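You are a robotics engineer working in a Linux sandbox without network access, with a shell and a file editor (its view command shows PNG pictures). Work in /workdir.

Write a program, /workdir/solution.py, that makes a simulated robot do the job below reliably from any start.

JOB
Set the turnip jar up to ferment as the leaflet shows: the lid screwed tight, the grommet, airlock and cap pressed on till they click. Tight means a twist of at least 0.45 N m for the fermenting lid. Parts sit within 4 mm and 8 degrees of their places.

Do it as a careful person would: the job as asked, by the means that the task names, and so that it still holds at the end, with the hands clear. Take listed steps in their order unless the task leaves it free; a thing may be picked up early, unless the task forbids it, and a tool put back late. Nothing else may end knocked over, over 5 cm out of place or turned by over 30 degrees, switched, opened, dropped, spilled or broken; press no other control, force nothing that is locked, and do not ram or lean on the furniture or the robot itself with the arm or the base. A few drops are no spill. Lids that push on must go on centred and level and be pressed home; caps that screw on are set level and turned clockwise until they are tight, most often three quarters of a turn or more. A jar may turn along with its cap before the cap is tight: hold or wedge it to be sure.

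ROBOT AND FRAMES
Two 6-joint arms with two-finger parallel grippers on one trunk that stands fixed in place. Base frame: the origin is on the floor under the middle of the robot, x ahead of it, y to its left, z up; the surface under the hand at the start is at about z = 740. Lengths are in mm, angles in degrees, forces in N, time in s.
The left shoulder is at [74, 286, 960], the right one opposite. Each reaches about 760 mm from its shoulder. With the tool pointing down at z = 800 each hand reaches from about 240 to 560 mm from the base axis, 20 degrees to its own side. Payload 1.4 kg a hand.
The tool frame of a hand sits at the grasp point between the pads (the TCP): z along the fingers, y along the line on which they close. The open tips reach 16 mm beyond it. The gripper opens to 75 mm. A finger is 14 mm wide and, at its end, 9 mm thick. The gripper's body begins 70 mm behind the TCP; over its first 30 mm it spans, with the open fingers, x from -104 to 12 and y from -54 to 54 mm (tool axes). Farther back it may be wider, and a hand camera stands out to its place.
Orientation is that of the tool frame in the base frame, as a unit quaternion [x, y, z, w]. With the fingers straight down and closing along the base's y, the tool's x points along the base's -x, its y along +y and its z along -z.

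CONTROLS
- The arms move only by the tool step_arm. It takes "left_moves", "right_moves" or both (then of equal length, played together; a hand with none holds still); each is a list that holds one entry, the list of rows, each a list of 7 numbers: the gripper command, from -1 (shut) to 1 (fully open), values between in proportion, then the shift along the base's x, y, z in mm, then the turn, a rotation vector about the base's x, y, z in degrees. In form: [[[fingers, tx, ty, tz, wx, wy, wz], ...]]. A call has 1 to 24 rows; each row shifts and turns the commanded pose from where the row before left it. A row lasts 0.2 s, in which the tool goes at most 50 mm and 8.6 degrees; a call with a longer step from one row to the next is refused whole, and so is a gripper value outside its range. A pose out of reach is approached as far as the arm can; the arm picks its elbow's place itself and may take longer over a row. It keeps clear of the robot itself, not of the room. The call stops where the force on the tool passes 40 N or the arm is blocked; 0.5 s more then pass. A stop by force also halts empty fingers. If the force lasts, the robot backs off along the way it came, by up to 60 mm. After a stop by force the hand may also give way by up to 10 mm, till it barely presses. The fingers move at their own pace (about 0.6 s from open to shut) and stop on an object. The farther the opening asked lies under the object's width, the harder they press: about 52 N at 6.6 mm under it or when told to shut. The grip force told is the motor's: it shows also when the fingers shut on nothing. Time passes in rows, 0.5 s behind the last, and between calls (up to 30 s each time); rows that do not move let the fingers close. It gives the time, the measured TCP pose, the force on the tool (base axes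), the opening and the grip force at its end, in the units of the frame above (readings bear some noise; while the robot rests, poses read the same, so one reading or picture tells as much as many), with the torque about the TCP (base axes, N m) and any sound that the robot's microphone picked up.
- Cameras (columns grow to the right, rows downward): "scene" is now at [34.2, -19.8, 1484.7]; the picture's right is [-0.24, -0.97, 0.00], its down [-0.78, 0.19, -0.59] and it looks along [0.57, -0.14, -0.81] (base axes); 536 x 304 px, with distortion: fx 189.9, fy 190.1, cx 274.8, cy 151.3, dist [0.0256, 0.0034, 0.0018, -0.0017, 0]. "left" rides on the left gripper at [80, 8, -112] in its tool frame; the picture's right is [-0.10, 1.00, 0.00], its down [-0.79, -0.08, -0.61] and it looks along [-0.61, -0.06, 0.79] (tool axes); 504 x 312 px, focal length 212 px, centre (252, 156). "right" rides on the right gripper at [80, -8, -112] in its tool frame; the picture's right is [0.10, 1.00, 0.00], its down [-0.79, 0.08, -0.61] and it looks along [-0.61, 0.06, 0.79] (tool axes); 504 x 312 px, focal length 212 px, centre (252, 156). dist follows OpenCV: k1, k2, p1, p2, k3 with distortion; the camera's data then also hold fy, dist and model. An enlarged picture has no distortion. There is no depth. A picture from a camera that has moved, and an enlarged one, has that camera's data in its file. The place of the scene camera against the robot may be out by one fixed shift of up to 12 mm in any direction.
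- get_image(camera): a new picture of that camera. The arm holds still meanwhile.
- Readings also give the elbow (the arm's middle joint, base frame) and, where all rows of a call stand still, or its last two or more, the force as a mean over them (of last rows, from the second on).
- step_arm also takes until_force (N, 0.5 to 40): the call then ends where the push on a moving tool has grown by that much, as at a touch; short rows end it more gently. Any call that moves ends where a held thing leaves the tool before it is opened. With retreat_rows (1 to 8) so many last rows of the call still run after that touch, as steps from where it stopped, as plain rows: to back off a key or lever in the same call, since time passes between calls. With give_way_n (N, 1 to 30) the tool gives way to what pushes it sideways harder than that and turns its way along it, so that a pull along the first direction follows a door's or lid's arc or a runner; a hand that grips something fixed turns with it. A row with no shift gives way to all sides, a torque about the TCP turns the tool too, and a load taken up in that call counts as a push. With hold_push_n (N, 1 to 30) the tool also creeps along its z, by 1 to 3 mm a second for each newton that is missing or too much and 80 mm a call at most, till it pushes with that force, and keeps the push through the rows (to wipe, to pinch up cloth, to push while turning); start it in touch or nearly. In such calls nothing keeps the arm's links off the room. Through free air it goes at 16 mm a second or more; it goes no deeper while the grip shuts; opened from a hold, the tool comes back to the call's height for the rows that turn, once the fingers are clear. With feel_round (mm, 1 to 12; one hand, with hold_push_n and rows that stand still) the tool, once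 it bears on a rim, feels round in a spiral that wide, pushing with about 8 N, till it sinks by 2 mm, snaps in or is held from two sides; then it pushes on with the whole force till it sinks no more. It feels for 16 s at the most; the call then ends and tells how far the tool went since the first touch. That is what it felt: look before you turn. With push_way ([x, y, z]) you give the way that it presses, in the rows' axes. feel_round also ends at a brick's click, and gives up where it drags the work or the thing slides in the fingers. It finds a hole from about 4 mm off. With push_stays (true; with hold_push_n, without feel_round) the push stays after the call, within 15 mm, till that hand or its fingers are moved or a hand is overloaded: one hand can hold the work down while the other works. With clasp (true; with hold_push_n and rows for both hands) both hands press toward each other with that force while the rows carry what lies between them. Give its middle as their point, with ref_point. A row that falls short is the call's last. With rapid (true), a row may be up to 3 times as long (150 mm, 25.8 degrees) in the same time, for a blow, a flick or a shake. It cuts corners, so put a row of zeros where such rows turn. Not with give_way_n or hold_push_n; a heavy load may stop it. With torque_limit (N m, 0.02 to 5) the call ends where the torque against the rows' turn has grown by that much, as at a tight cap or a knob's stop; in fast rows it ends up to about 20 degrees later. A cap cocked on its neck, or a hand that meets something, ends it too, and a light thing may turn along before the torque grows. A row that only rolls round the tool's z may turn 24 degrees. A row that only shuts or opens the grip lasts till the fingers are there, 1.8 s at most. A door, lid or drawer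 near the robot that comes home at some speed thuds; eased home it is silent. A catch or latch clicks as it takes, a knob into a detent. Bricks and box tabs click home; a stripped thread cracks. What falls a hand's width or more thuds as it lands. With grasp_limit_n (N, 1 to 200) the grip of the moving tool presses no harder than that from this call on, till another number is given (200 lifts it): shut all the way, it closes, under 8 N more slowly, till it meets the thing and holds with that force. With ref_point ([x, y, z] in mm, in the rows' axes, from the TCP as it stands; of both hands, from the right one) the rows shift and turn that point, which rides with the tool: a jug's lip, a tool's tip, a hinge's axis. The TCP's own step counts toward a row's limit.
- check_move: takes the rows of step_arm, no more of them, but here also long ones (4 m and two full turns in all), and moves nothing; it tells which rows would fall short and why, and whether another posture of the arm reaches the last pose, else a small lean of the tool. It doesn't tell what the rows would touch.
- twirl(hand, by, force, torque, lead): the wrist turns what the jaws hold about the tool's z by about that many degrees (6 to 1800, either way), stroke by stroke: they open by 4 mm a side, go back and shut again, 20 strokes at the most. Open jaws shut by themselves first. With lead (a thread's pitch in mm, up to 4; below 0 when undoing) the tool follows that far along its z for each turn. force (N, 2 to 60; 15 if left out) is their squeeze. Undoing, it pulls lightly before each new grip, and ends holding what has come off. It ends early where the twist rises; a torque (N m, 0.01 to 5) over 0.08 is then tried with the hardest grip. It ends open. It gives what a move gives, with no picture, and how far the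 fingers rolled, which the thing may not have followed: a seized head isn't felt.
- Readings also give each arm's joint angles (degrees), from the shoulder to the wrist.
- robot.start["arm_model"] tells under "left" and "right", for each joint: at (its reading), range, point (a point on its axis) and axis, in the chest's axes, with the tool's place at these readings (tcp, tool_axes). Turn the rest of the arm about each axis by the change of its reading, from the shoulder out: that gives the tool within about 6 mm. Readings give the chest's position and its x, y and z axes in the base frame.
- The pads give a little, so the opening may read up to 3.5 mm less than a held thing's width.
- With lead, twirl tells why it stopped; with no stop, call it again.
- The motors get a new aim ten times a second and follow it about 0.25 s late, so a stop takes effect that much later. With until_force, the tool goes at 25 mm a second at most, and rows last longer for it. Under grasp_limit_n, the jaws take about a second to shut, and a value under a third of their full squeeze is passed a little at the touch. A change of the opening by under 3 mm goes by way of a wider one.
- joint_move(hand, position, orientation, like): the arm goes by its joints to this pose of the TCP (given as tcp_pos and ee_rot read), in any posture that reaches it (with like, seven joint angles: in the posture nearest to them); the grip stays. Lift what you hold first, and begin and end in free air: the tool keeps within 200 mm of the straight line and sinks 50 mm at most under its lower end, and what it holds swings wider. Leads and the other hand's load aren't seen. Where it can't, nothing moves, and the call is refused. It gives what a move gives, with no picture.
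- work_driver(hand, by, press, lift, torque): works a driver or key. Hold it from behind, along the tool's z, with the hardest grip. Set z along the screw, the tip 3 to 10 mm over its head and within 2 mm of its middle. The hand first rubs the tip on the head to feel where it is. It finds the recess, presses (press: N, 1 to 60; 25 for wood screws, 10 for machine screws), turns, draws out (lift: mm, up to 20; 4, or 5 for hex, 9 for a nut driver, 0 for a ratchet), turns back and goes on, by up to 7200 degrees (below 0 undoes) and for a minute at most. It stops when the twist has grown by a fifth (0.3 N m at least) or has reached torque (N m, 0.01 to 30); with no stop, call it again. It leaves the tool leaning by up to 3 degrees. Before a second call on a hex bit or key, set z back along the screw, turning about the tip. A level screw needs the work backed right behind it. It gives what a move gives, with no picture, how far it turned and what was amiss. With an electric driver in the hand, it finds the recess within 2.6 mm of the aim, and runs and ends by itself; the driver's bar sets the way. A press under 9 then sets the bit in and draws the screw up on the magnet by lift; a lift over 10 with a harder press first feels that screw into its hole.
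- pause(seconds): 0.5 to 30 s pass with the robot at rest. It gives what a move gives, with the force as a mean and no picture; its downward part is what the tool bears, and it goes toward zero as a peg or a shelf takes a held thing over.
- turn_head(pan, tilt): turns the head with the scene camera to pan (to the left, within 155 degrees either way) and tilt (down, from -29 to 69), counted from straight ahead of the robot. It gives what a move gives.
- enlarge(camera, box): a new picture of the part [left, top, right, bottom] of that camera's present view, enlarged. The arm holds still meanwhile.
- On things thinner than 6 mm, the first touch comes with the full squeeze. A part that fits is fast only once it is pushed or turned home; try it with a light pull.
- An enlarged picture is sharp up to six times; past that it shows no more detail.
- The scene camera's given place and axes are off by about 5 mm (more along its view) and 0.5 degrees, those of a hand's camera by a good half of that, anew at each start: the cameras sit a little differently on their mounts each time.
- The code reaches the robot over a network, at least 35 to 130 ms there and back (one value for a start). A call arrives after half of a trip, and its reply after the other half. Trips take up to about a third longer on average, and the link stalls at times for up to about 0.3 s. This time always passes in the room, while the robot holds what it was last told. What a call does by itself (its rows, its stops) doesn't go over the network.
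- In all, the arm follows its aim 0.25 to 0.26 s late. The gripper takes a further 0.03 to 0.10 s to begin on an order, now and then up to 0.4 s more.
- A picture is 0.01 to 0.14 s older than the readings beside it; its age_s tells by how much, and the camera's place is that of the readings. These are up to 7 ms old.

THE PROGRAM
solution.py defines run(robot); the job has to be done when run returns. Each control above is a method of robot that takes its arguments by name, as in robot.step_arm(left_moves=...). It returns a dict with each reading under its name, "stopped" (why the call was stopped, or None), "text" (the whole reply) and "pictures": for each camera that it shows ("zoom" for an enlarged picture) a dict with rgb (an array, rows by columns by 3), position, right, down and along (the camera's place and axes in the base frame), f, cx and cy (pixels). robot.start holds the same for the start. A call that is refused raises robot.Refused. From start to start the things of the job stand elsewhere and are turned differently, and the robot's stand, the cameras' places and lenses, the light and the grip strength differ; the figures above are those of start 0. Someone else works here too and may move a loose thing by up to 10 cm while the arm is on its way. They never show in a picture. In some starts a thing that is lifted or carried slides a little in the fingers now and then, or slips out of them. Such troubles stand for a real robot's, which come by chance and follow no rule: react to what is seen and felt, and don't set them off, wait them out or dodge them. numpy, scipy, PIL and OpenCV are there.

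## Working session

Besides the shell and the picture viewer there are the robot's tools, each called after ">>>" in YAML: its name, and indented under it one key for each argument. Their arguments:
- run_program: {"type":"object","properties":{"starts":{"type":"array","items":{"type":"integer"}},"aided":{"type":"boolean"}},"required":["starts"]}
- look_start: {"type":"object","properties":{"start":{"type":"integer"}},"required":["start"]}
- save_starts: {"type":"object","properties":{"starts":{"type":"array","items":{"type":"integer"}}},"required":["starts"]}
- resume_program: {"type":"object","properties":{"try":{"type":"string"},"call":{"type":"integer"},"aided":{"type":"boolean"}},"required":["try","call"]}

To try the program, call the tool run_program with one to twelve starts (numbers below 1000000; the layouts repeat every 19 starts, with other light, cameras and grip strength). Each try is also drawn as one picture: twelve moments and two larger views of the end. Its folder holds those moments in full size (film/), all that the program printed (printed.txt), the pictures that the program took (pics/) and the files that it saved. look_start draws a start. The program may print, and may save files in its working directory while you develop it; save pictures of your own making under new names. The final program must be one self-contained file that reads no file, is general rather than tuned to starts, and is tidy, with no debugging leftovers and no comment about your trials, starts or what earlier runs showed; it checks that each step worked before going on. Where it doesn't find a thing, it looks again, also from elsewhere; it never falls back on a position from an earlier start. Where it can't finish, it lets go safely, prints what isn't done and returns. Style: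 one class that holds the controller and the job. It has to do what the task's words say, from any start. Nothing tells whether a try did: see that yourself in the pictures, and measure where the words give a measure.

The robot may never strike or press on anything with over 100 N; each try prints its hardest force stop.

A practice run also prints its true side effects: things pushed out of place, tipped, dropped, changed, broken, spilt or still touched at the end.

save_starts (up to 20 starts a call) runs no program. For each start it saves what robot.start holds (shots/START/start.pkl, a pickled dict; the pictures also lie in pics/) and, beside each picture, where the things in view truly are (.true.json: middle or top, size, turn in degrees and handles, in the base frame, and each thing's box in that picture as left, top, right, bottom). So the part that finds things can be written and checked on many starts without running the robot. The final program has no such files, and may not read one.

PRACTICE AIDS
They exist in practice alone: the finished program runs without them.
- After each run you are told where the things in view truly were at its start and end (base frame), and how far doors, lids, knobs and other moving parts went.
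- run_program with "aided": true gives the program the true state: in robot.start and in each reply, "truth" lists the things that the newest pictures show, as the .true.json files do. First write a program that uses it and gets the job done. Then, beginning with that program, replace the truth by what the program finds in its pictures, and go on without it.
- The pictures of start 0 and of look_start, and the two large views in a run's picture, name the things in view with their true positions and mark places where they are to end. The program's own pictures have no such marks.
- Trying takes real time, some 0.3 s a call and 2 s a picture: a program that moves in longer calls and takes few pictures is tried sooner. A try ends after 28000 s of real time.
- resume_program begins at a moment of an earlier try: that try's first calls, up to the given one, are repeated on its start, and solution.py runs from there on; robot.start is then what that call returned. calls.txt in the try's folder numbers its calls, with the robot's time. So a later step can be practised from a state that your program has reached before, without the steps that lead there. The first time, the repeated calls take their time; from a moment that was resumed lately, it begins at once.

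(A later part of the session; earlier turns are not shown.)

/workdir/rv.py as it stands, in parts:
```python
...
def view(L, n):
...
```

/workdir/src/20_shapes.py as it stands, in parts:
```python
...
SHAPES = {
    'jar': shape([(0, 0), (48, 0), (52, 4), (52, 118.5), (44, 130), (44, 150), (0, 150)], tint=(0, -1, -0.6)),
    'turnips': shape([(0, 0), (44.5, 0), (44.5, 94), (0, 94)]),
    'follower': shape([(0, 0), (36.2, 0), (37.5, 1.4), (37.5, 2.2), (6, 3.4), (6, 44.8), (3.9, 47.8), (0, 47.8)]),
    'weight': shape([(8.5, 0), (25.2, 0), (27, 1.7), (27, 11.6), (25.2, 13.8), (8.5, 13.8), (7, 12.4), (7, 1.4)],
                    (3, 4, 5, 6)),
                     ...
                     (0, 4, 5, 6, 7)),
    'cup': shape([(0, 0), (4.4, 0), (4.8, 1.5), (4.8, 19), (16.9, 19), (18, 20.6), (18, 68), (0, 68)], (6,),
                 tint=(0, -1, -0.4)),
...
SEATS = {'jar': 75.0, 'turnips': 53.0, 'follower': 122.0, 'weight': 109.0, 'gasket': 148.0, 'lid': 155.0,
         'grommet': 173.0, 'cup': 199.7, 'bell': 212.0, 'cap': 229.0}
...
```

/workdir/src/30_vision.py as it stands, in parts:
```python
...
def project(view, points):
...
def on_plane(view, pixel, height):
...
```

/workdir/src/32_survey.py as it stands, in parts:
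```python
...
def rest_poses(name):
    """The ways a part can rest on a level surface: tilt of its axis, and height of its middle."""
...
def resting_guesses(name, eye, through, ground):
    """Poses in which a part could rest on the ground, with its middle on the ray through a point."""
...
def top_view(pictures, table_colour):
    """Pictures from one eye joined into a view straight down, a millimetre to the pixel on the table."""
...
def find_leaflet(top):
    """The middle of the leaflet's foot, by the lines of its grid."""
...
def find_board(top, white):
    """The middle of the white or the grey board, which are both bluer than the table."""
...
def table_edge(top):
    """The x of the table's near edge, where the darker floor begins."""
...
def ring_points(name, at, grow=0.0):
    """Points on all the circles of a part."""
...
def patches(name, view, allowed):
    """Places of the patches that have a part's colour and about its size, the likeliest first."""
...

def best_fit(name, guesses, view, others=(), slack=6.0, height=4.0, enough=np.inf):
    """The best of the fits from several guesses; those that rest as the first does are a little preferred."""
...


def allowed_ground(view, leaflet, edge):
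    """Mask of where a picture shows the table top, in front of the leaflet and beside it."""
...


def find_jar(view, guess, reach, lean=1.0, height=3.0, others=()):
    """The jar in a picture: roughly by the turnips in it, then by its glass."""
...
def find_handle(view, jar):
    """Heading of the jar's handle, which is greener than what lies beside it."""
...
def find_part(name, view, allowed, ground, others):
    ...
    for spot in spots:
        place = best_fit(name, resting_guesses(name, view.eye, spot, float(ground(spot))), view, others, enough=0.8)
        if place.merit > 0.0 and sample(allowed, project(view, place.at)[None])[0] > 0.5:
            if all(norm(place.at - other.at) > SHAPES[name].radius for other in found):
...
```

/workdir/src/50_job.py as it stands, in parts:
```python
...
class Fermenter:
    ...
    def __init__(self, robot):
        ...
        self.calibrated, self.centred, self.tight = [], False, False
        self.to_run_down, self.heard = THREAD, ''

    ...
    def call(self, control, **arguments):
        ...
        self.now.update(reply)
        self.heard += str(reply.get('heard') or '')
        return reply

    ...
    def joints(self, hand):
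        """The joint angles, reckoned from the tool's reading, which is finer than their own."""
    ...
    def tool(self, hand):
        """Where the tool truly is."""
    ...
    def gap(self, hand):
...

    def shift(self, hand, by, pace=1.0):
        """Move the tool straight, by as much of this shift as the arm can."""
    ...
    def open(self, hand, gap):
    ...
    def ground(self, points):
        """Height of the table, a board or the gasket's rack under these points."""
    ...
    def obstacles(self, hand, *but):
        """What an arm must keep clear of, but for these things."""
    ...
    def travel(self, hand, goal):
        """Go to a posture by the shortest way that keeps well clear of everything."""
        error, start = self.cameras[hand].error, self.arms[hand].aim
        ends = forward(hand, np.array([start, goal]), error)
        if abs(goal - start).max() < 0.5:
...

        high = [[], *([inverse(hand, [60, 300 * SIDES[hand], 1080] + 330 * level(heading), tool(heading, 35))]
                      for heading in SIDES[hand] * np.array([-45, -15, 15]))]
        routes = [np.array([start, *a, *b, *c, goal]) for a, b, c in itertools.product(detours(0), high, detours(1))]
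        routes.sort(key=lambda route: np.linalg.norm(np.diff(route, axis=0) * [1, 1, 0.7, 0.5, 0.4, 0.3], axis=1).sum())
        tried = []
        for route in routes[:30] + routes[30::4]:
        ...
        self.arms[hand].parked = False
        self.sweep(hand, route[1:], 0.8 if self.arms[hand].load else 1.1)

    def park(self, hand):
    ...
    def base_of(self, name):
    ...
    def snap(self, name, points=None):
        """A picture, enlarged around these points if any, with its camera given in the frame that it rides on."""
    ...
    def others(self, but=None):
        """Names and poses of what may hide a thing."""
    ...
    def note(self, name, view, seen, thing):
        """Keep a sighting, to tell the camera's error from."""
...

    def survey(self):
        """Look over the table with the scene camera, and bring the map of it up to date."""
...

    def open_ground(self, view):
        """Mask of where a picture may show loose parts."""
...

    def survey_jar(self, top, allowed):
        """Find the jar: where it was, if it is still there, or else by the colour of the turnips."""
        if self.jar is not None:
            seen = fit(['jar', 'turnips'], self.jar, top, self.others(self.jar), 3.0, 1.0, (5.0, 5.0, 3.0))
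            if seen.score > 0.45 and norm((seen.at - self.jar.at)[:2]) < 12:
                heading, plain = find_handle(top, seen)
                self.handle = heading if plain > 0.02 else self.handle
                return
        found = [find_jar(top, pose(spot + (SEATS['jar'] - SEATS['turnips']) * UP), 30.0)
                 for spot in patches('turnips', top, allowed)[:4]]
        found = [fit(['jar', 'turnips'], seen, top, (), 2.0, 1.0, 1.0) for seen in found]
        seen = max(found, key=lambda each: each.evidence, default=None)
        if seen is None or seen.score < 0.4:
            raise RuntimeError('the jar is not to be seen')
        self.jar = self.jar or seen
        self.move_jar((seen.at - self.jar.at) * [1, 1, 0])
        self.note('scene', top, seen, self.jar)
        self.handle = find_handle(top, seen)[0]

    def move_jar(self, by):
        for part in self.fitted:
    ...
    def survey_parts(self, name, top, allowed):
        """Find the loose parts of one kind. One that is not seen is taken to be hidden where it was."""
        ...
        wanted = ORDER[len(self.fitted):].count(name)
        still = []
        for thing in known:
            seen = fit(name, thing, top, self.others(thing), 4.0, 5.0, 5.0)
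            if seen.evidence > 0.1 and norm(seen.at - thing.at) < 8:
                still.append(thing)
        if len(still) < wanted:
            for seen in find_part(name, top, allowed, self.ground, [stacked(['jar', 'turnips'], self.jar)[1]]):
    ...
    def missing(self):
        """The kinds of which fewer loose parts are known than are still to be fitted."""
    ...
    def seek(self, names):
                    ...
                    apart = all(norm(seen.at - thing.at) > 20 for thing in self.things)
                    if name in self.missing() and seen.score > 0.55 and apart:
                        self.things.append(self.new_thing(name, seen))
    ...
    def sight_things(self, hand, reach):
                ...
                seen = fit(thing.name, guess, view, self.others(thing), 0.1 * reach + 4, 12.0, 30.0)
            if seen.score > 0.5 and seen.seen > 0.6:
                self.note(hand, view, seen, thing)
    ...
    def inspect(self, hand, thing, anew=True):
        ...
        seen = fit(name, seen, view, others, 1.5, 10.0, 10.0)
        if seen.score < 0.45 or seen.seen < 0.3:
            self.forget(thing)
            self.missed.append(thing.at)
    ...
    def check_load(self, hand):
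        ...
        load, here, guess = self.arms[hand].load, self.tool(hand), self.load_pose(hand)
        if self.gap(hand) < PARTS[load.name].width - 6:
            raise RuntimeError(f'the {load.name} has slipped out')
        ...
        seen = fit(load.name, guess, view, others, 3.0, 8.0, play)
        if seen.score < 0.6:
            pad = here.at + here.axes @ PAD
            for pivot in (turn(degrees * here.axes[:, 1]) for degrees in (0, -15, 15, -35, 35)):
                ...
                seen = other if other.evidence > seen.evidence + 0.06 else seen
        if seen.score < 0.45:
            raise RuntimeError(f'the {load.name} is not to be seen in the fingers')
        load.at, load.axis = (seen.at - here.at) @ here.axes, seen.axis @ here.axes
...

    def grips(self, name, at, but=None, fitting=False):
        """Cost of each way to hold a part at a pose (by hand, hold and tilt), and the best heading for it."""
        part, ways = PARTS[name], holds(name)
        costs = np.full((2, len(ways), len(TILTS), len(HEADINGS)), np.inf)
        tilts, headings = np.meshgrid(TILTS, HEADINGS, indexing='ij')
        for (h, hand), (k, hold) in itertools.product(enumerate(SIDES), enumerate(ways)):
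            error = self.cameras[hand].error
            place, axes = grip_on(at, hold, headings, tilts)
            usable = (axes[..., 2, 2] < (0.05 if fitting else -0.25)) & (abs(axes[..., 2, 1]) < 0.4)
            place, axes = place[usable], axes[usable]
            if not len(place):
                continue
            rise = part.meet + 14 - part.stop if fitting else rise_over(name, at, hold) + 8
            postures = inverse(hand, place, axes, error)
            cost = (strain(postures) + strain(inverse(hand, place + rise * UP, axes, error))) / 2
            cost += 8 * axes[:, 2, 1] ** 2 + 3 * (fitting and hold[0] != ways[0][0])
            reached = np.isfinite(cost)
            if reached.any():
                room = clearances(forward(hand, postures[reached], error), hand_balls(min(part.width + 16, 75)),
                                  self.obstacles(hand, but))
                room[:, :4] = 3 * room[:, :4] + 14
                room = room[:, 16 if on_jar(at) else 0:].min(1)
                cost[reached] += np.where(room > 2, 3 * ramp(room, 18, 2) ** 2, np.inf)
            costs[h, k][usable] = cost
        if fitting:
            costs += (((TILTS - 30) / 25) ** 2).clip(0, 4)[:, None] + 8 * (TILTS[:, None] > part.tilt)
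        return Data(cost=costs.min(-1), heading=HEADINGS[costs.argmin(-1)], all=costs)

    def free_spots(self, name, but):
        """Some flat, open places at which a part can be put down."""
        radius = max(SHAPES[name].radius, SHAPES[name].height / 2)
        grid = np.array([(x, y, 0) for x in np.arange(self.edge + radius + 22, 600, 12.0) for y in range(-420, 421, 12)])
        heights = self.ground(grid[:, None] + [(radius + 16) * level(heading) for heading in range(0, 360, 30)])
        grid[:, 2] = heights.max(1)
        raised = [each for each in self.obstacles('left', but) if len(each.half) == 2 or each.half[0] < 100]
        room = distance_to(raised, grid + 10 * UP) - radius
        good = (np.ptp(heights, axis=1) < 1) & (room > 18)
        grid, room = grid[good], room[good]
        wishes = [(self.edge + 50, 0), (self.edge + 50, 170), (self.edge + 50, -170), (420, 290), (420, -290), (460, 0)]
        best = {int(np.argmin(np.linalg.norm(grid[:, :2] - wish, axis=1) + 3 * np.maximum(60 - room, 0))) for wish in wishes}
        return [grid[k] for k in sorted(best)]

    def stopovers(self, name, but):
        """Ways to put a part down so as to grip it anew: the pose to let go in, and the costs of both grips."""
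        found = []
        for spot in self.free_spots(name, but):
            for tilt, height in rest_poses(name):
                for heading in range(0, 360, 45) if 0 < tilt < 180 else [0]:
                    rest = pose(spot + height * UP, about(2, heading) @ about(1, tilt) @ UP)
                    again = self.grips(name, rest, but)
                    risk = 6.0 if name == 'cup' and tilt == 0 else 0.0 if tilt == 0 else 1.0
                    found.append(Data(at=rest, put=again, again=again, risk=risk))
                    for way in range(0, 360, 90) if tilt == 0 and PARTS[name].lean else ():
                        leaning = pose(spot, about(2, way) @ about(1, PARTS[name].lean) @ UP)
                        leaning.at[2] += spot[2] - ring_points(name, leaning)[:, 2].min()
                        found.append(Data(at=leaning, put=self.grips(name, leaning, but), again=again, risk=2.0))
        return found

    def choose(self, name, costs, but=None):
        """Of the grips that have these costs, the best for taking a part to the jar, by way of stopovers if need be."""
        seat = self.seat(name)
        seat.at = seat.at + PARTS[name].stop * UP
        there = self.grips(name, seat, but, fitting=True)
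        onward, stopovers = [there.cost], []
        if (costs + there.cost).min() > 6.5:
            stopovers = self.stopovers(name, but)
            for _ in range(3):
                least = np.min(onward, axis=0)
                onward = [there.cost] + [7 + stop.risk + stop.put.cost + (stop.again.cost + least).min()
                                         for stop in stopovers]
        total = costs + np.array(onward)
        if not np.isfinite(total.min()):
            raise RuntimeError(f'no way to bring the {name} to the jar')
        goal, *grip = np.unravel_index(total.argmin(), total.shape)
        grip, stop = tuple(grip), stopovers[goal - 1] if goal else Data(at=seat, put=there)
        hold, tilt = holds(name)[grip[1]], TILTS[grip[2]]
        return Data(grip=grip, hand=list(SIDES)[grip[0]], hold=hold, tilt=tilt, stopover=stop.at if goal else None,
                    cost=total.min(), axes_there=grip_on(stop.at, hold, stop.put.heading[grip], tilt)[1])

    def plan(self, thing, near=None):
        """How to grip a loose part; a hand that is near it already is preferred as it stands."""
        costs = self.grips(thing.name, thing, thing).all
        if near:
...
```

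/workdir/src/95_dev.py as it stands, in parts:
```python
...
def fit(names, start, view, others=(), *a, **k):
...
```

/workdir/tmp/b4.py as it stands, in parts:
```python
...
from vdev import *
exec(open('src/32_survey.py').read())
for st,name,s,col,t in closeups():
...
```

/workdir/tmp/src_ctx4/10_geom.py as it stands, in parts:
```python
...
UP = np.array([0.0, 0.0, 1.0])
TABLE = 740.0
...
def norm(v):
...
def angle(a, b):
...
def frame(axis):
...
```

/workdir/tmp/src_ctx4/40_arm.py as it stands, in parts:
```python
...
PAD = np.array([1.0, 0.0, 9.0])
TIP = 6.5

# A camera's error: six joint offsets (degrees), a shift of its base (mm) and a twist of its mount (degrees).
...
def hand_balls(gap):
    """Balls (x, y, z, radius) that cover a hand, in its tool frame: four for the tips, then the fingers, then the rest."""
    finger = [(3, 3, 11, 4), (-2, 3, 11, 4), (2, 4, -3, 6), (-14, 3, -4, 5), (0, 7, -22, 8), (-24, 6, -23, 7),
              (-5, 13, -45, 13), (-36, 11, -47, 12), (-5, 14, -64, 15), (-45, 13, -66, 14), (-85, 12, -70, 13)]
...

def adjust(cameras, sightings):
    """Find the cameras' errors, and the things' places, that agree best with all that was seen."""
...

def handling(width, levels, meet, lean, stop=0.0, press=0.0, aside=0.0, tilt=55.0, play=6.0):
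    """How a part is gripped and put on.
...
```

View /workdir/tmp/a.png

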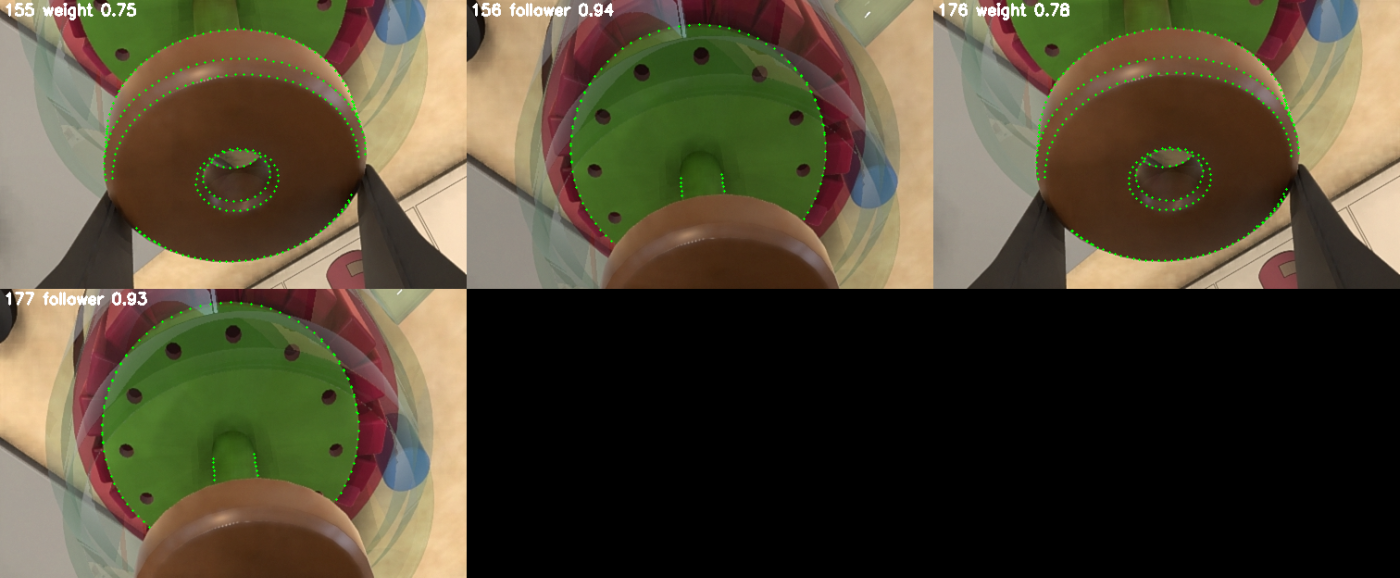

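```bash
cd /workdir && python - <<'E'
def sub(f,a,b,n=1):
    s=open(f).read(); assert s.count(a)>=1,(f,a); assert n==0 or s.count(a)==n,(f,a,s.count(a)); open(f,'w').write(s.replace(a,b))
def between(f,a,b,new):
    s=open(f).read(); i=s.index(a); j=s.index(b,i) if b else len(s); open(f,'w').write(s[:i]+new+s[j:])
A,J,K,S,SH='src/40_arm.py','src/50_job.py','src/52_job.py','src/32_survey.py','src/20_shapes.py'
# ---- shapes / survey
sub(SH,"(16.9, 19), (18, 20.6), (18, 68)","(16.6, 19), (17.8, 20.6), (17.8, 68)")
between(S,"def best_fit(","def allowed_ground(",'''def best_fit(name, guesses, view, others=(), slack=6.0, height=4.0, favour=0.03, enough=np.inf):
    """The best of the fits from several guesses; those that rest as the first does are favoured."""
    best = None
    for guess in guesses:
        found = fit(name, guess, view, others, slack, lean=15.0, play=(30.0, 30.0, height))
        found.merit = found.evidence / max(found.seen, 0.6) - favour * (angle(guess.axis, guesses[0].axis) > 30)
        if best is None or found.merit > best.merit:
            best = found
        if best.score > enough:
            break
    return best


''')
sub(S,"""        place = best_fit(name, resting_guesses(name, view.eye, spot, float(ground(spot))), view, others, enough=0.8)
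        if place.merit > 0.0 and""","""        guesses = resting_guesses(name, view.eye, spot, float(ground(spot)))
        place = best_fit(name, guesses, view, others, height=6.0, favour=0.12 if name == 'cup' else 0.05, enough=0.85)
        if place.merit > 0.07 and""")
# ---- arm
sub(A,"TIP = 6.5\n","TIP = 9.0\n")
sub(A,"finger = [(3, 3, 11, 4), (-2, 3, 11, 4), (2, 4, -3, 6),","finger = [(3, 4.5, 11.5, 4.5), (-3, 4.5, 11.5, 4.5), (2, 4, -3, 6),")
between(A,"def handling(",None,'''def handling(width, levels, meet, lean, stop=0.0, press=0.0, aside=0.0, tilt=55.0, play=6.0, clicks=0, ends=False):
    """How a part is gripped and put on.

    The pads close on a width, aside from the axis, at one of these levels over the part's foot (the
    first is the best for fitting it), with the tool tilted no more than so. A short part that lies
    may also be taken by its ends. The part meets the jar so far above its seat, and is let go at
    stop above it or pressed home with a force, after which so many joints have clicked; it may then
    seem to stand too high by its play. Let go with no more than this lean, it lands upright.
    """
    return Data(width=width, levels=levels, meet=meet, lean=lean, stop=stop, press=press, aside=aside, tilt=tilt,
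                play=play, clicks=clicks, ends=ends)


CLICK = 22.0
SNUG, TIGHT = 0.2, 0.9
THREAD = 620.0
PARTS = {
    'follower': handling(12.0, (37.0, 28.0), meet=52.0, lean=45.0, press=1.0, play=8.0),
    'weight': handling(54.0, (8.5,), meet=45.0, lean=45.0, stop=36.0, play=9.0),
    'gasket': handling(10.0, (8.0,), meet=7.5, lean=65.0, press=4.0, aside=40.0, play=2.5),
    'lid': handling(52.0, (29.5,), meet=16.0, lean=45.0, stop=6.4, press=4.0, play=3.5),
    'grommet': handling(26.0, (22.0, 14.0), meet=11.0, lean=12.0, press=CLICK, clicks=1, ends=True),
    'cup': handling(36.0, (40.0,), meet=19.0, lean=0.0, press=CLICK, tilt=70.0, clicks=2),
    'bell': handling(21.0, (30.0, 17.0), meet=39.0, lean=15.0, stop=16.0, tilt=95.0, play=5.0, ends=True),
    'cap': handling(42.0, (8.5,), meet=12.0, lean=45.0, press=CLICK, clicks=3, ends=True),
}
TILTS = np.arange(-180.0, 180.0, 5.0)
HEADINGS = np.arange(-180.0, 180.0, 10.0)


def holds(name):
    """The ways to hold a part: the pads' level over its middle, their offset from its axis, and the tool's roll."""
    part, height = PARTS[name], SHAPES[name].height
    found = [Data(level=level - height / 2, aside=side * part.aside, roll=0.0, width=part.width)
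             for level in part.levels for side in ((-1, 1) if part.aside else (0,))]
    return found + [Data(level=0.0, aside=0.0, roll=90.0, width=height)] * part.ends


def tool_at(at, hold, axes):
    """Place of the tool that holds a part so, with these axes."""
    return at.at + hold.level * at.axis + hold.aside * axes[..., 1] - axes @ PAD


def grip_on(at, hold, heading, tilt):
    """Place and axes of the tool that holds a part so; heading and tilt count from the part's axis."""
    axes = frame(at.axis) @ tool(heading, tilt) @ about(2, hold.roll)
    return tool_at(at, hold, axes), axes


def degrees_apart(axes, other):
    return np.degrees(np.arccos(np.clip(((axes * other).sum((-1, -2)) - 1) / 2, -1, 1)))


def on_jar(at):
    return at.at[2] > TABLE + 90


def rise_over(name, at, hold):
    """How far the hand must rise from a grip for the finger tips to clear the part."""
    return ring_points(name, at)[:, 2].max() - (at.at + hold.level * at.axis)[2] + TIP + 7
''')
# ---- job
sub(J,"self.to_run_down, self.heard = THREAD, ''","self.to_run_down, self.snaps, self.clicks, self.tried = THREAD, 0, 0, []")
sub(J,"        self.heard += str(reply.get('heard') or '')\n","""        heard = str(reply.get('heard') or '')
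        self.snaps += heard.count('snap') + heard.count('click')
        self.clicks += heard.count('snap') + heard.count('click') - heard.count('pop')
""")
sub(J,'''    def shift(self, hand, by, pace=1.0):''','''    def relax(self, hand):
        """Stop pushing, without pulling: aim the arm at where it is."""
        self.play(hand, np.linspace(self.arms[hand].aim, self.joints(hand), 4)[1:], bearing=True)

    def shift(self, hand, by, pace=1.0):''')
sub(J,"""        routes.sort(key=lambda route: np.linalg.norm(np.diff(route, axis=0) * [1, 1, 0.7, 0.5, 0.4, 0.3], axis=1).sum())
""","""        routes.sort(key=length)
""")
sub(J,"""        high = [[], *(""","""        def length(route):
            beyond_table = np.maximum(self.edge + 60 - forward(hand, route).at[1:-1, 0], 0).sum() if loaded else 0
            return np.linalg.norm(np.diff(route, axis=0) * [1, 1, 0.7, 0.5, 0.4, 0.3], axis=1).sum() + beyond_table

        high = [[], *(""")
sub(J,"error, start = self.cameras[hand].error, self.arms[hand].aim\n","error, start, loaded = self.cameras[hand].error, self.arms[hand].aim, self.arms[hand].load is not None\n")
sub(J,"0.8 if self.arms[hand].load else 1.1)","0.8 if loaded else 1.1)")
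between(J,"    def survey(self):","    def open_ground(",'''    def overview(self, areas):
        """The table from above, with the arms out of the way, from pictures of these areas (x, y and half sizes)."""
        for hand in SIDES:
            self.park(hand)
        base, pictures = self.base_of('scene'), []
        for x, y, deep, wide in areas:
            corners = np.array([(x + a, y + b, TABLE) for a in (-deep, deep) for b in (-wide, wide)])
            picture = self.snap('scene', corners)
            picture['position'] = base.at + picture['position']
            pictures.append(dict(picture, **{key: base.axes @ picture[key] for key in ('right', 'down', 'along')}))
        return top_view(pictures, self.cameras['scene'].colour)

    def survey(self):
        """Look over the table with the scene camera, and bring the map of it up to date."""
        top = self.overview([(x, y, 150, 200) for x in (560, 310) for y in (0, 370, -370)]
                            + [(790, y, 130, 330) for y in (290, -290)])
        self.leaflet, self.edge = find_leaflet(top), table_edge(top)
        self.boards = [find_board(top, white) for white in (True, False)]
        self.rack = self.boards[0].at + self.boards[0].axes @ [55, -55, 0]
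        self.survey_jar(top, allowed_ground(top, self.leaflet, self.edge))
        allowed = self.open_ground(top)
        for name in PARTS:
            self.survey_parts(name, top, allowed)

    def glance(self):
        """Survey the table anew if anything on it has been moved."""
        top = self.overview([(480, y, 230, 290) for y in (270, -270)])
        if not all(self.in_place(thing, top) for thing in self.things + [self.jar]):
            self.survey()

    def in_place(self, thing, top):
        """Tells whether the view from above shows a thing where it was, or could not show it there for the jar."""
        if thing is self.jar:
            seen = fit(['jar', 'turnips'], thing, top, self.others(thing), 6.0, 1.0, (6.0, 6.0, 4.0))
            return seen.score > 0.4 and norm((seen.at - thing.at)[:2]) < 12
        seen = fit(thing.name, thing, top, self.others(thing), 5.0, 5.0, 5.0)
        sight = thing.at + np.linspace(0, 0.4, 20)[:, None] * (top.eye - thing.at)
        stack = [each for part in [self.jar, *self.fitted[4:]] for each in blocks_of(part.name, part)]
        hidden = distance_to(stack, sight).min() < 3 and not any(thing is other for other in self.doubted)
        return hidden or seen.evidence > 0.07 and norm(seen.at - thing.at) < 9

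'''.replace(" and not any(thing is other for other in self.doubted)",""))
between(J,"    def survey_jar(","    def move_jar(",'''    def survey_jar(self, top, allowed):
        """Find the jar: where it was, if it is still there, or else by the colour of the turnips."""
        if self.jar is not None and self.in_place(self.jar, top):
            heading, plain = find_handle(top, self.jar)
            self.handle = heading if plain > 0.02 else self.handle
            return
        found = [find_jar(top, pose(spot + (SEATS['jar'] - SEATS['turnips']) * UP), 30.0, height=12.0)
                 for spot in patches('turnips', top, allowed)[:4]]
        seen = max(found, key=lambda each: each.evidence, default=None)
        if seen is None or seen.score < 0.45:
            raise RuntimeError('the jar is not to be seen')
        self.handle = find_handle(top, seen)[0]
        seen.at = on_plane(top, project(top, seen.at), TABLE + SEATS['jar'])
        self.jar = self.jar or seen
        self.move_jar((seen.at - self.jar.at) * [1, 1, 0])
        self.note('scene', top, seen, self.jar)

''')
sub(J,"""        still = []
        for thing in known:
            seen = fit(name, thing, top, self.others(thing), 4.0, 5.0, 5.0)
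            if seen.evidence > 0.1 and norm(seen.at - thing.at) < 8:
                still.append(thing)
""","""        still = [thing for thing in known if self.in_place(thing, top)]
""")
sub(J,"if name in self.missing() and seen.score > 0.55 and apart:","if name in self.missing() and seen.score > 0.6 and apart:")
sub(J,"if seen.score > 0.5 and seen.seen > 0.6:","if seen.score > 0.62 and seen.seen > 0.6:")
sub(J,"""        if seen.score < 0.45 or seen.seen < 0.3:
            self.forget""","""        if seen.score < 0.55 or seen.seen < 0.3:
            self.forget""")
sub(J,"if self.gap(hand) < PARTS[load.name].width - 6:","if self.gap(hand) < load.hold.width - 6:")
sub(J,"        if seen.score < 0.6:\n            pad","        if seen.score < 0.7:\n            pad")
sub(J,"        if seen.score < 0.45:\n            raise RuntimeError(f'the {load.name} is not to be seen in","        if seen.score < 0.55:\n            raise RuntimeError(f'the {load.name} is not to be seen in")
between(J,"    def grips(","    def free_spots(",'''    def grips(self, name, at, but=None, fitting=False):
        """Cost of each way to hold a part at a pose (by hand, hold and tilt), and the best heading for it."""
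        part, ways = PARTS[name], holds(name)
        costs = np.full((2, len(ways), len(TILTS), len(HEADINGS)), np.inf)
        tilts, headings = np.meshgrid(TILTS, HEADINGS, indexing='ij')
        for (h, hand), (k, hold) in itertools.product(enumerate(SIDES), enumerate(ways)):
            error = self.cameras[hand].error
            place, axes = grip_on(at, hold, headings, tilts)
            usable = (axes[..., 2, 2] < (0.05 if fitting else -0.25)) & (abs(axes[..., 2, 1]) < 0.4)
            usable &= (abs(tilts) == 90) | (hold.roll == 0)
            place, axes = place[usable], axes[usable]
            if not len(place):
                continue
            rise = part.meet + 14 - part.stop if fitting else rise_over(name, at, hold) + 8
            postures = inverse(hand, place, axes, error)
            cost = (strain(postures) + strain(inverse(hand, place + rise * UP, axes, error))) / 2
            cost += 8 * axes[:, 2, 1] ** 2 + 3 * (fitting and hold.level != ways[0].level) + (hold.roll != 0)
            for tried in self.tried:
                if tried.hand == hand and norm(tried.at - at.at) < 15:
                    cost += 3 * ramp(degrees_apart(axes, tried.axes), 40, 10)
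            reached = np.isfinite(cost)
            if reached.any():
                cost[reached] += self.crowding(hand, postures[reached], min(hold.width + 16, 75), but, on_jar(at))
            costs[h, k][usable] = cost
        if fitting:
            costs += (((TILTS - 30) / 25) ** 2).clip(0, 4)[:, None] + 8 * (abs(TILTS - 20) > part.tilt - 20)[:, None] * (
                (TILTS > 0) | (name != 'bell'))[:, None]
        return Data(cost=costs.min(-1), heading=HEADINGS[costs.argmin(-1)], all=costs)

    def crowding(self, hand, postures, gap, but, at_jar):
        """The cost of how little room the hand has in these grips. Its tips may just touch the ground."""
        place, balls = forward(hand, postures, self.cameras[hand].error), hand_balls(gap)
        room = clearances(place, balls, self.obstacles(hand, but))
        if at_jar:
            return lack_of(room[:, 16:].min(1))
        tips = place.at[:, None] + balls[:4, :3] @ np.swapaxes(place.axes, 1, 2)
        nearby = self.ground(tips[:, :, None] + [12 * level(heading) for heading in range(0, 360, 60)])
        at_edge = (nearby > tips[..., 2:] - 1).any(1).mean(1)
        room[:, :4] = 2 * room[:, :4] + 13
        return lack_of(room.min(1)) + 8 * at_edge

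'''.replace("""            costs += (((TILTS - 30) / 25) ** 2).clip(0, 4)[:, None] + 8 * (abs(TILTS - 20) > part.tilt - 20)[:, None] * (
                (TILTS > 0) | (name != 'bell'))[:, None]
""","""            costs += ((((TILTS - 30) / 25) ** 2).clip(0, 4) + 8 * ((TILTS > part.tilt) | (TILTS < -10)))[:, None]
"""))
sub(A,'''def adjust(cameras, sightings):''','''def lack_of(room):
    """The cost of having only so much room. The balls are a little larger than the hand."""
    return np.where(room > -5, 3 * ramp(room, 18, 2) ** 2 + 12 * ramp(room, 2, -5), np.inf)


def adjust(cameras, sightings):''')
between(J,"    def stopovers(",None,'''    def stopovers(self, name, but):
        """Ways to put a part down so as to grip it anew: the pose to let go in, and the costs of both grips."""
        found, lean = [], PARTS[name].lean
        for spot, (tilt, height) in itertools.product(self.free_spots(name, but), rest_poses(name)):
            lying = 0 < tilt < 180
            for heading in range(0, 360, 45) if lying else [0]:
                rest = pose(spot + height * UP, about(2, heading) @ about(1, tilt) @ UP)
                again = self.grips(name, rest, but)
                risk = 6.0 if (name, tilt == 0) in (('cup', True), ('cap', False)) else 1.0 * (tilt > 0)
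                found.append(Data(at=rest, put=again, again=again, risk=risk))
                if lying:
                    leans = [(heading, tilt + 22)] * (name == 'grommet')
                else:
                    leans = [(way, lean) for way in range(0, 360, 90) if tilt == 0 and lean]
                for way, leaning in leans:
                    loose = pose(spot, about(2, way) @ about(1, leaning) @ UP)
                    loose.at[2] += spot[2] - ring_points(name, loose)[:, 2].min()
                    found.append(Data(at=loose, put=self.grips(name, loose, but), again=again, risk=risk + 2))
        return found

    def choose(self, name, costs, but=None, regrip=False):
        """Of the grips that have these costs, the best for taking a part to the jar, by way of stopovers if need be."""
        seat = self.seat(name)
        seat.at = seat.at + PARTS[name].stop * UP
        there = self.grips(name, seat, but, fitting=True)
        onward, stopovers = [there.cost], []
        if regrip or (costs + there.cost).min() > 6.5:
            stopovers = self.stopovers(name, but)
            for _ in range(3):
                least = np.min(onward, axis=0)
                onward = [there.cost] + [7 + stop.risk + stop.put.cost + (stop.again.cost + least).min()
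                                         for stop in stopovers]
        total = costs + np.array(onward)
        total[0] += 50 * regrip
        if not np.isfinite(total.min()):
            raise RuntimeError(f'no way to bring the {name} to the jar')
        goal, *grip = np.unravel_index(total.argmin(), total.shape)
        grip, stop = tuple(grip), stopovers[goal - 1] if goal else Data(at=seat, put=there)
        hold, tilt = holds(name)[grip[1]], TILTS[grip[2]]
        return Data(grip=grip, hand=list(SIDES)[grip[0]], hold=hold, tilt=tilt, stopover=stop.at if goal else None,
                    cost=total.min(), axes_there=grip_on(stop.at, hold, stop.put.heading[grip], tilt)[1])

    def plan(self, thing, near=None):
        """How to grip a loose part; a hand that is near it already is preferred as it stands."""
        costs = self.grips(thing.name, thing, thing).all
        for k, hold in enumerate(holds(thing.name) if near else ()):
            apart = degrees_apart(grip_on(thing, hold, *np.meshgrid(HEADINGS, TILTS))[1], self.tool(near).axes)
            costs[list(SIDES).index(near), k] += np.minimum(apart / 40, 1.0) ** 2 - 1.5
        plan = self.choose(thing.name, costs.min(-1), thing)
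        plan.axes = grip_on(thing, plan.hold, HEADINGS[costs[plan.grip].argmin()], plan.tilt)[1]
        return plan

    def plan_onward(self, hand):
        """Where to take the part that a hand holds. It is gripped anew if it sits badly or has failed to go on."""
        load, ways = self.arms[hand].load, holds(self.arms[hand].load.name)
        misses = [norm((tool_at(load, hold, np.eye(3)))) + 99 * (hold.roll != load.hold.roll) for hold in ways]
        k = int(np.argmin(misses))
        axis = (tool(0, TILTS) @ about(2, ways[k].roll))[:, 2]
        off = np.degrees(np.arccos(np.clip(axis @ load.axis, -1, 1)))
        costs = np.full((2, len(ways), len(TILTS)), np.inf)
        costs[list(SIDES).index(hand), k] = np.where(off < off.min() + 6, off / 3, np.inf)
        off_centre = norm(np.cross(PAD - load.at, load.axis)) > 5.5 and load.name == 'weight'
        return self.choose(load.name, costs, regrip=off_centre or load.tries > 1)
''')
E
grep -n "hold\[\|\.hold\b\|holds(\|\.width\|heard\|clicked" src/52_job.py src/95_dev.py pt.py
```

```text
src/52_job.py:23:            hand, rise = plan.hand, rise_over(name, thing, plan.hold)
src/52_job.py:24:            at = tool_at(thing, plan.hold, plan.axes)
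src/52_job.py:39:        axes, rise = plan.axes, rise_over(thing.name, thing, plan.hold)
src/52_job.py:40:        self.open(hand, part.width + 18)
src/52_job.py:41:        self.travel(hand, self.solve(hand, tool_at(thing, plan.hold, axes) + (rise + 6) * UP, axes))
src/52_job.py:42:        self.ease(hand, tool_at(thing, plan.hold, axes) + rise * UP, axes, 1.6)
src/52_job.py:47:        self.ease(hand, tool_at(thing, plan.hold, axes) + 5 * UP, axes)
src/52_job.py:48:        self.ease(hand, tool_at(thing, plan.hold, axes), axes, 2.0, free=False)
src/52_job.py:49:        self.grasp(hand, thing, part.width, plan.hold[1])
src/52_job.py:76:        self.open(hand, PARTS[name].width + 16)
src/52_job.py:177:    def clicked(self):
src/52_job.py:178:        return 'snap' in self.heard or 'click' in self.heard
src/52_job.py:186:            if self.clicked():
src/52_job.py:196:        if not self.clicked() and self.height_over(hand, at) < max(higher, 0) + 5:
src/52_job.py:198:            self.open(hand, PARTS[load.name].width + 10)
src/52_job.py:200:            self.grasp(hand, part, PARTS[load.name].width, fixed=True)
src/52_job.py:208:        meet, stop, self.heard = part.meet - lower, part.stop - lower, ''
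src/52_job.py:225:        self.open(hand, part.width + (3.5 if name == 'weight' else 14))
src/52_job.py:227:            self.open(hand, part.width - 18)
src/52_job.py:232:        """Count a part as fitted, unless it is seen to stand too high or askew, or has not clicked."""
src/52_job.py:242:        if not self.clicked() if part.press == CLICK else amiss:
src/52_job.py:269:            self.grasp(hand, follower, PARTS['follower'].width, fixed=True)
src/52_job.py:299:        lid, hold = self.fitted[4], holds('lid')[0]
src/52_job.py:312:        self.grasp(hand, lid, PARTS['lid'].width, fixed=True)
src/52_job.py:440:                if not arm.load or arm.load.fixed or self.gap(hand) < PARTS[arm.load.name].width - 6:
src/95_dev.py:38:    if r.get('heard'): say('HEARD', r['heard'])
src/95_dev.py:72:def plan_text(r): return f'{r.hand} {np.array(r.hold)} tilt{r.tilt:.0f} cost{r.cost:.1f} to hd{hd(r.axes_there):.0f} ' + (f'STOPOVER {r.stopover.at} {r.stopover.axis}' if r.stopover else '')
pt.py:22:def txt(r): return f'{r.hand[0]} {r.hold[0]:.0f} t{r.tilt:.0f} c{r.cost:.1f}'+(f' STOP({angle(r.stopover.axis,UP):.0f})' if r.stopover else '')
```

```bash
cd /workdir && wc -l src/*.py && cat build.sh && cat src/10_geom.py
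```

```text
    72 src/10_geom.py
   122 src/20_shapes.py
   282 src/30_vision.py
   225 src/32_survey.py
   262 src/40_arm.py
   671 src/50_job.py
   482 src/52_job.py
   107 src/95_dev.py
    31 src/base_dev.py
    44 src/kin_dev.py
  2298 total
#!/bin/bash
# build.sh | build.sh final | build.sh resume runs/X/state_N.pkl [experiment.py]
cd /workdir; cat src/[0-8]*.py > solution.py
if [ "$1" != final ]; then
  cat src/95_dev.py >> solution.py
  if [ "$1" = resume ]; then
    python - "$2" >> solution.py <<'P'
import sys, zlib, base64, re
print('RESUME =', (int(re.findall(r'state_(\d+)', sys.argv[1])[0]), base64.b64encode(zlib.compress(open(sys.argv[1], 'rb').read())).decode()))
P
    [ -n "$3" ] && cat "$3" >> solution.py
  elif [ -n "$1" ]; then cat "$1" >> solution.py
  fi
fi
python -c "import ast;ast.parse(open('solution.py').read())"; wc -l solution.py
import itertools
from types import SimpleNamespace as Data

import cv2
import numpy as np
from scipy.spatial.transform import Rotation

UP = np.array([0.0, 0.0, 1.0])
TABLE = 740.0
BOARD = 8.0


# ---------------------------------------------------------------- geometry

def norm(v):
    return float(np.linalg.norm(v))


def unit(v):
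    v = np.asarray(v, float)
    return v / np.maximum(np.linalg.norm(v, axis=-1, keepdims=True), 1e-9)


def turn(vector):
    """Rotation matrix of a rotation vector in degrees."""
    return cv2.Rodrigues(np.radians(np.asarray(vector, float)))[0]


def turn_of(matrix):
    """Rotation vector of a rotation matrix, in degrees."""
    return np.degrees(Rotation.from_matrix(matrix).as_rotvec())


def angle(a, b):
    return float(np.degrees(np.arccos(np.clip(unit(a) @ unit(b), -1, 1))))


def swing(a, b):
    """The shortest rotation vector that takes direction a to direction b."""
    across = np.cross(unit(a), unit(b))
    return (unit(across) if norm(across) > 1e-6 else frame(a)[:, 0]) * angle(a, b)


def frame(axis):
    """A right-handed frame whose third column is the axis."""
    z = unit(axis)
    x = np.eye(3)[0 if abs(z[0]) < 0.8 else 1]
    x = unit(x - z * (x @ z))
    return np.array([x, np.cross(z, x), z]).T


def level(heading):
    """The level unit vector with this heading in degrees."""
    return np.array([np.cos(np.radians(heading)), np.sin(np.radians(heading)), 0.0])


def heading_of(v):
    return float(np.degrees(np.arctan2(v[1], v[0])))


def wrap(degrees):
    return (degrees + 180) % 360 - 180


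def ramp(x, zero, one):
    return np.clip((x - zero) / (one - zero), 0, 1)


def pose(at, axis=UP):
    """Pose of a round part: its middle, and its axis, which points up once it is fitted."""
    return Data(at=np.array(at, float), axis=unit(axis))
```

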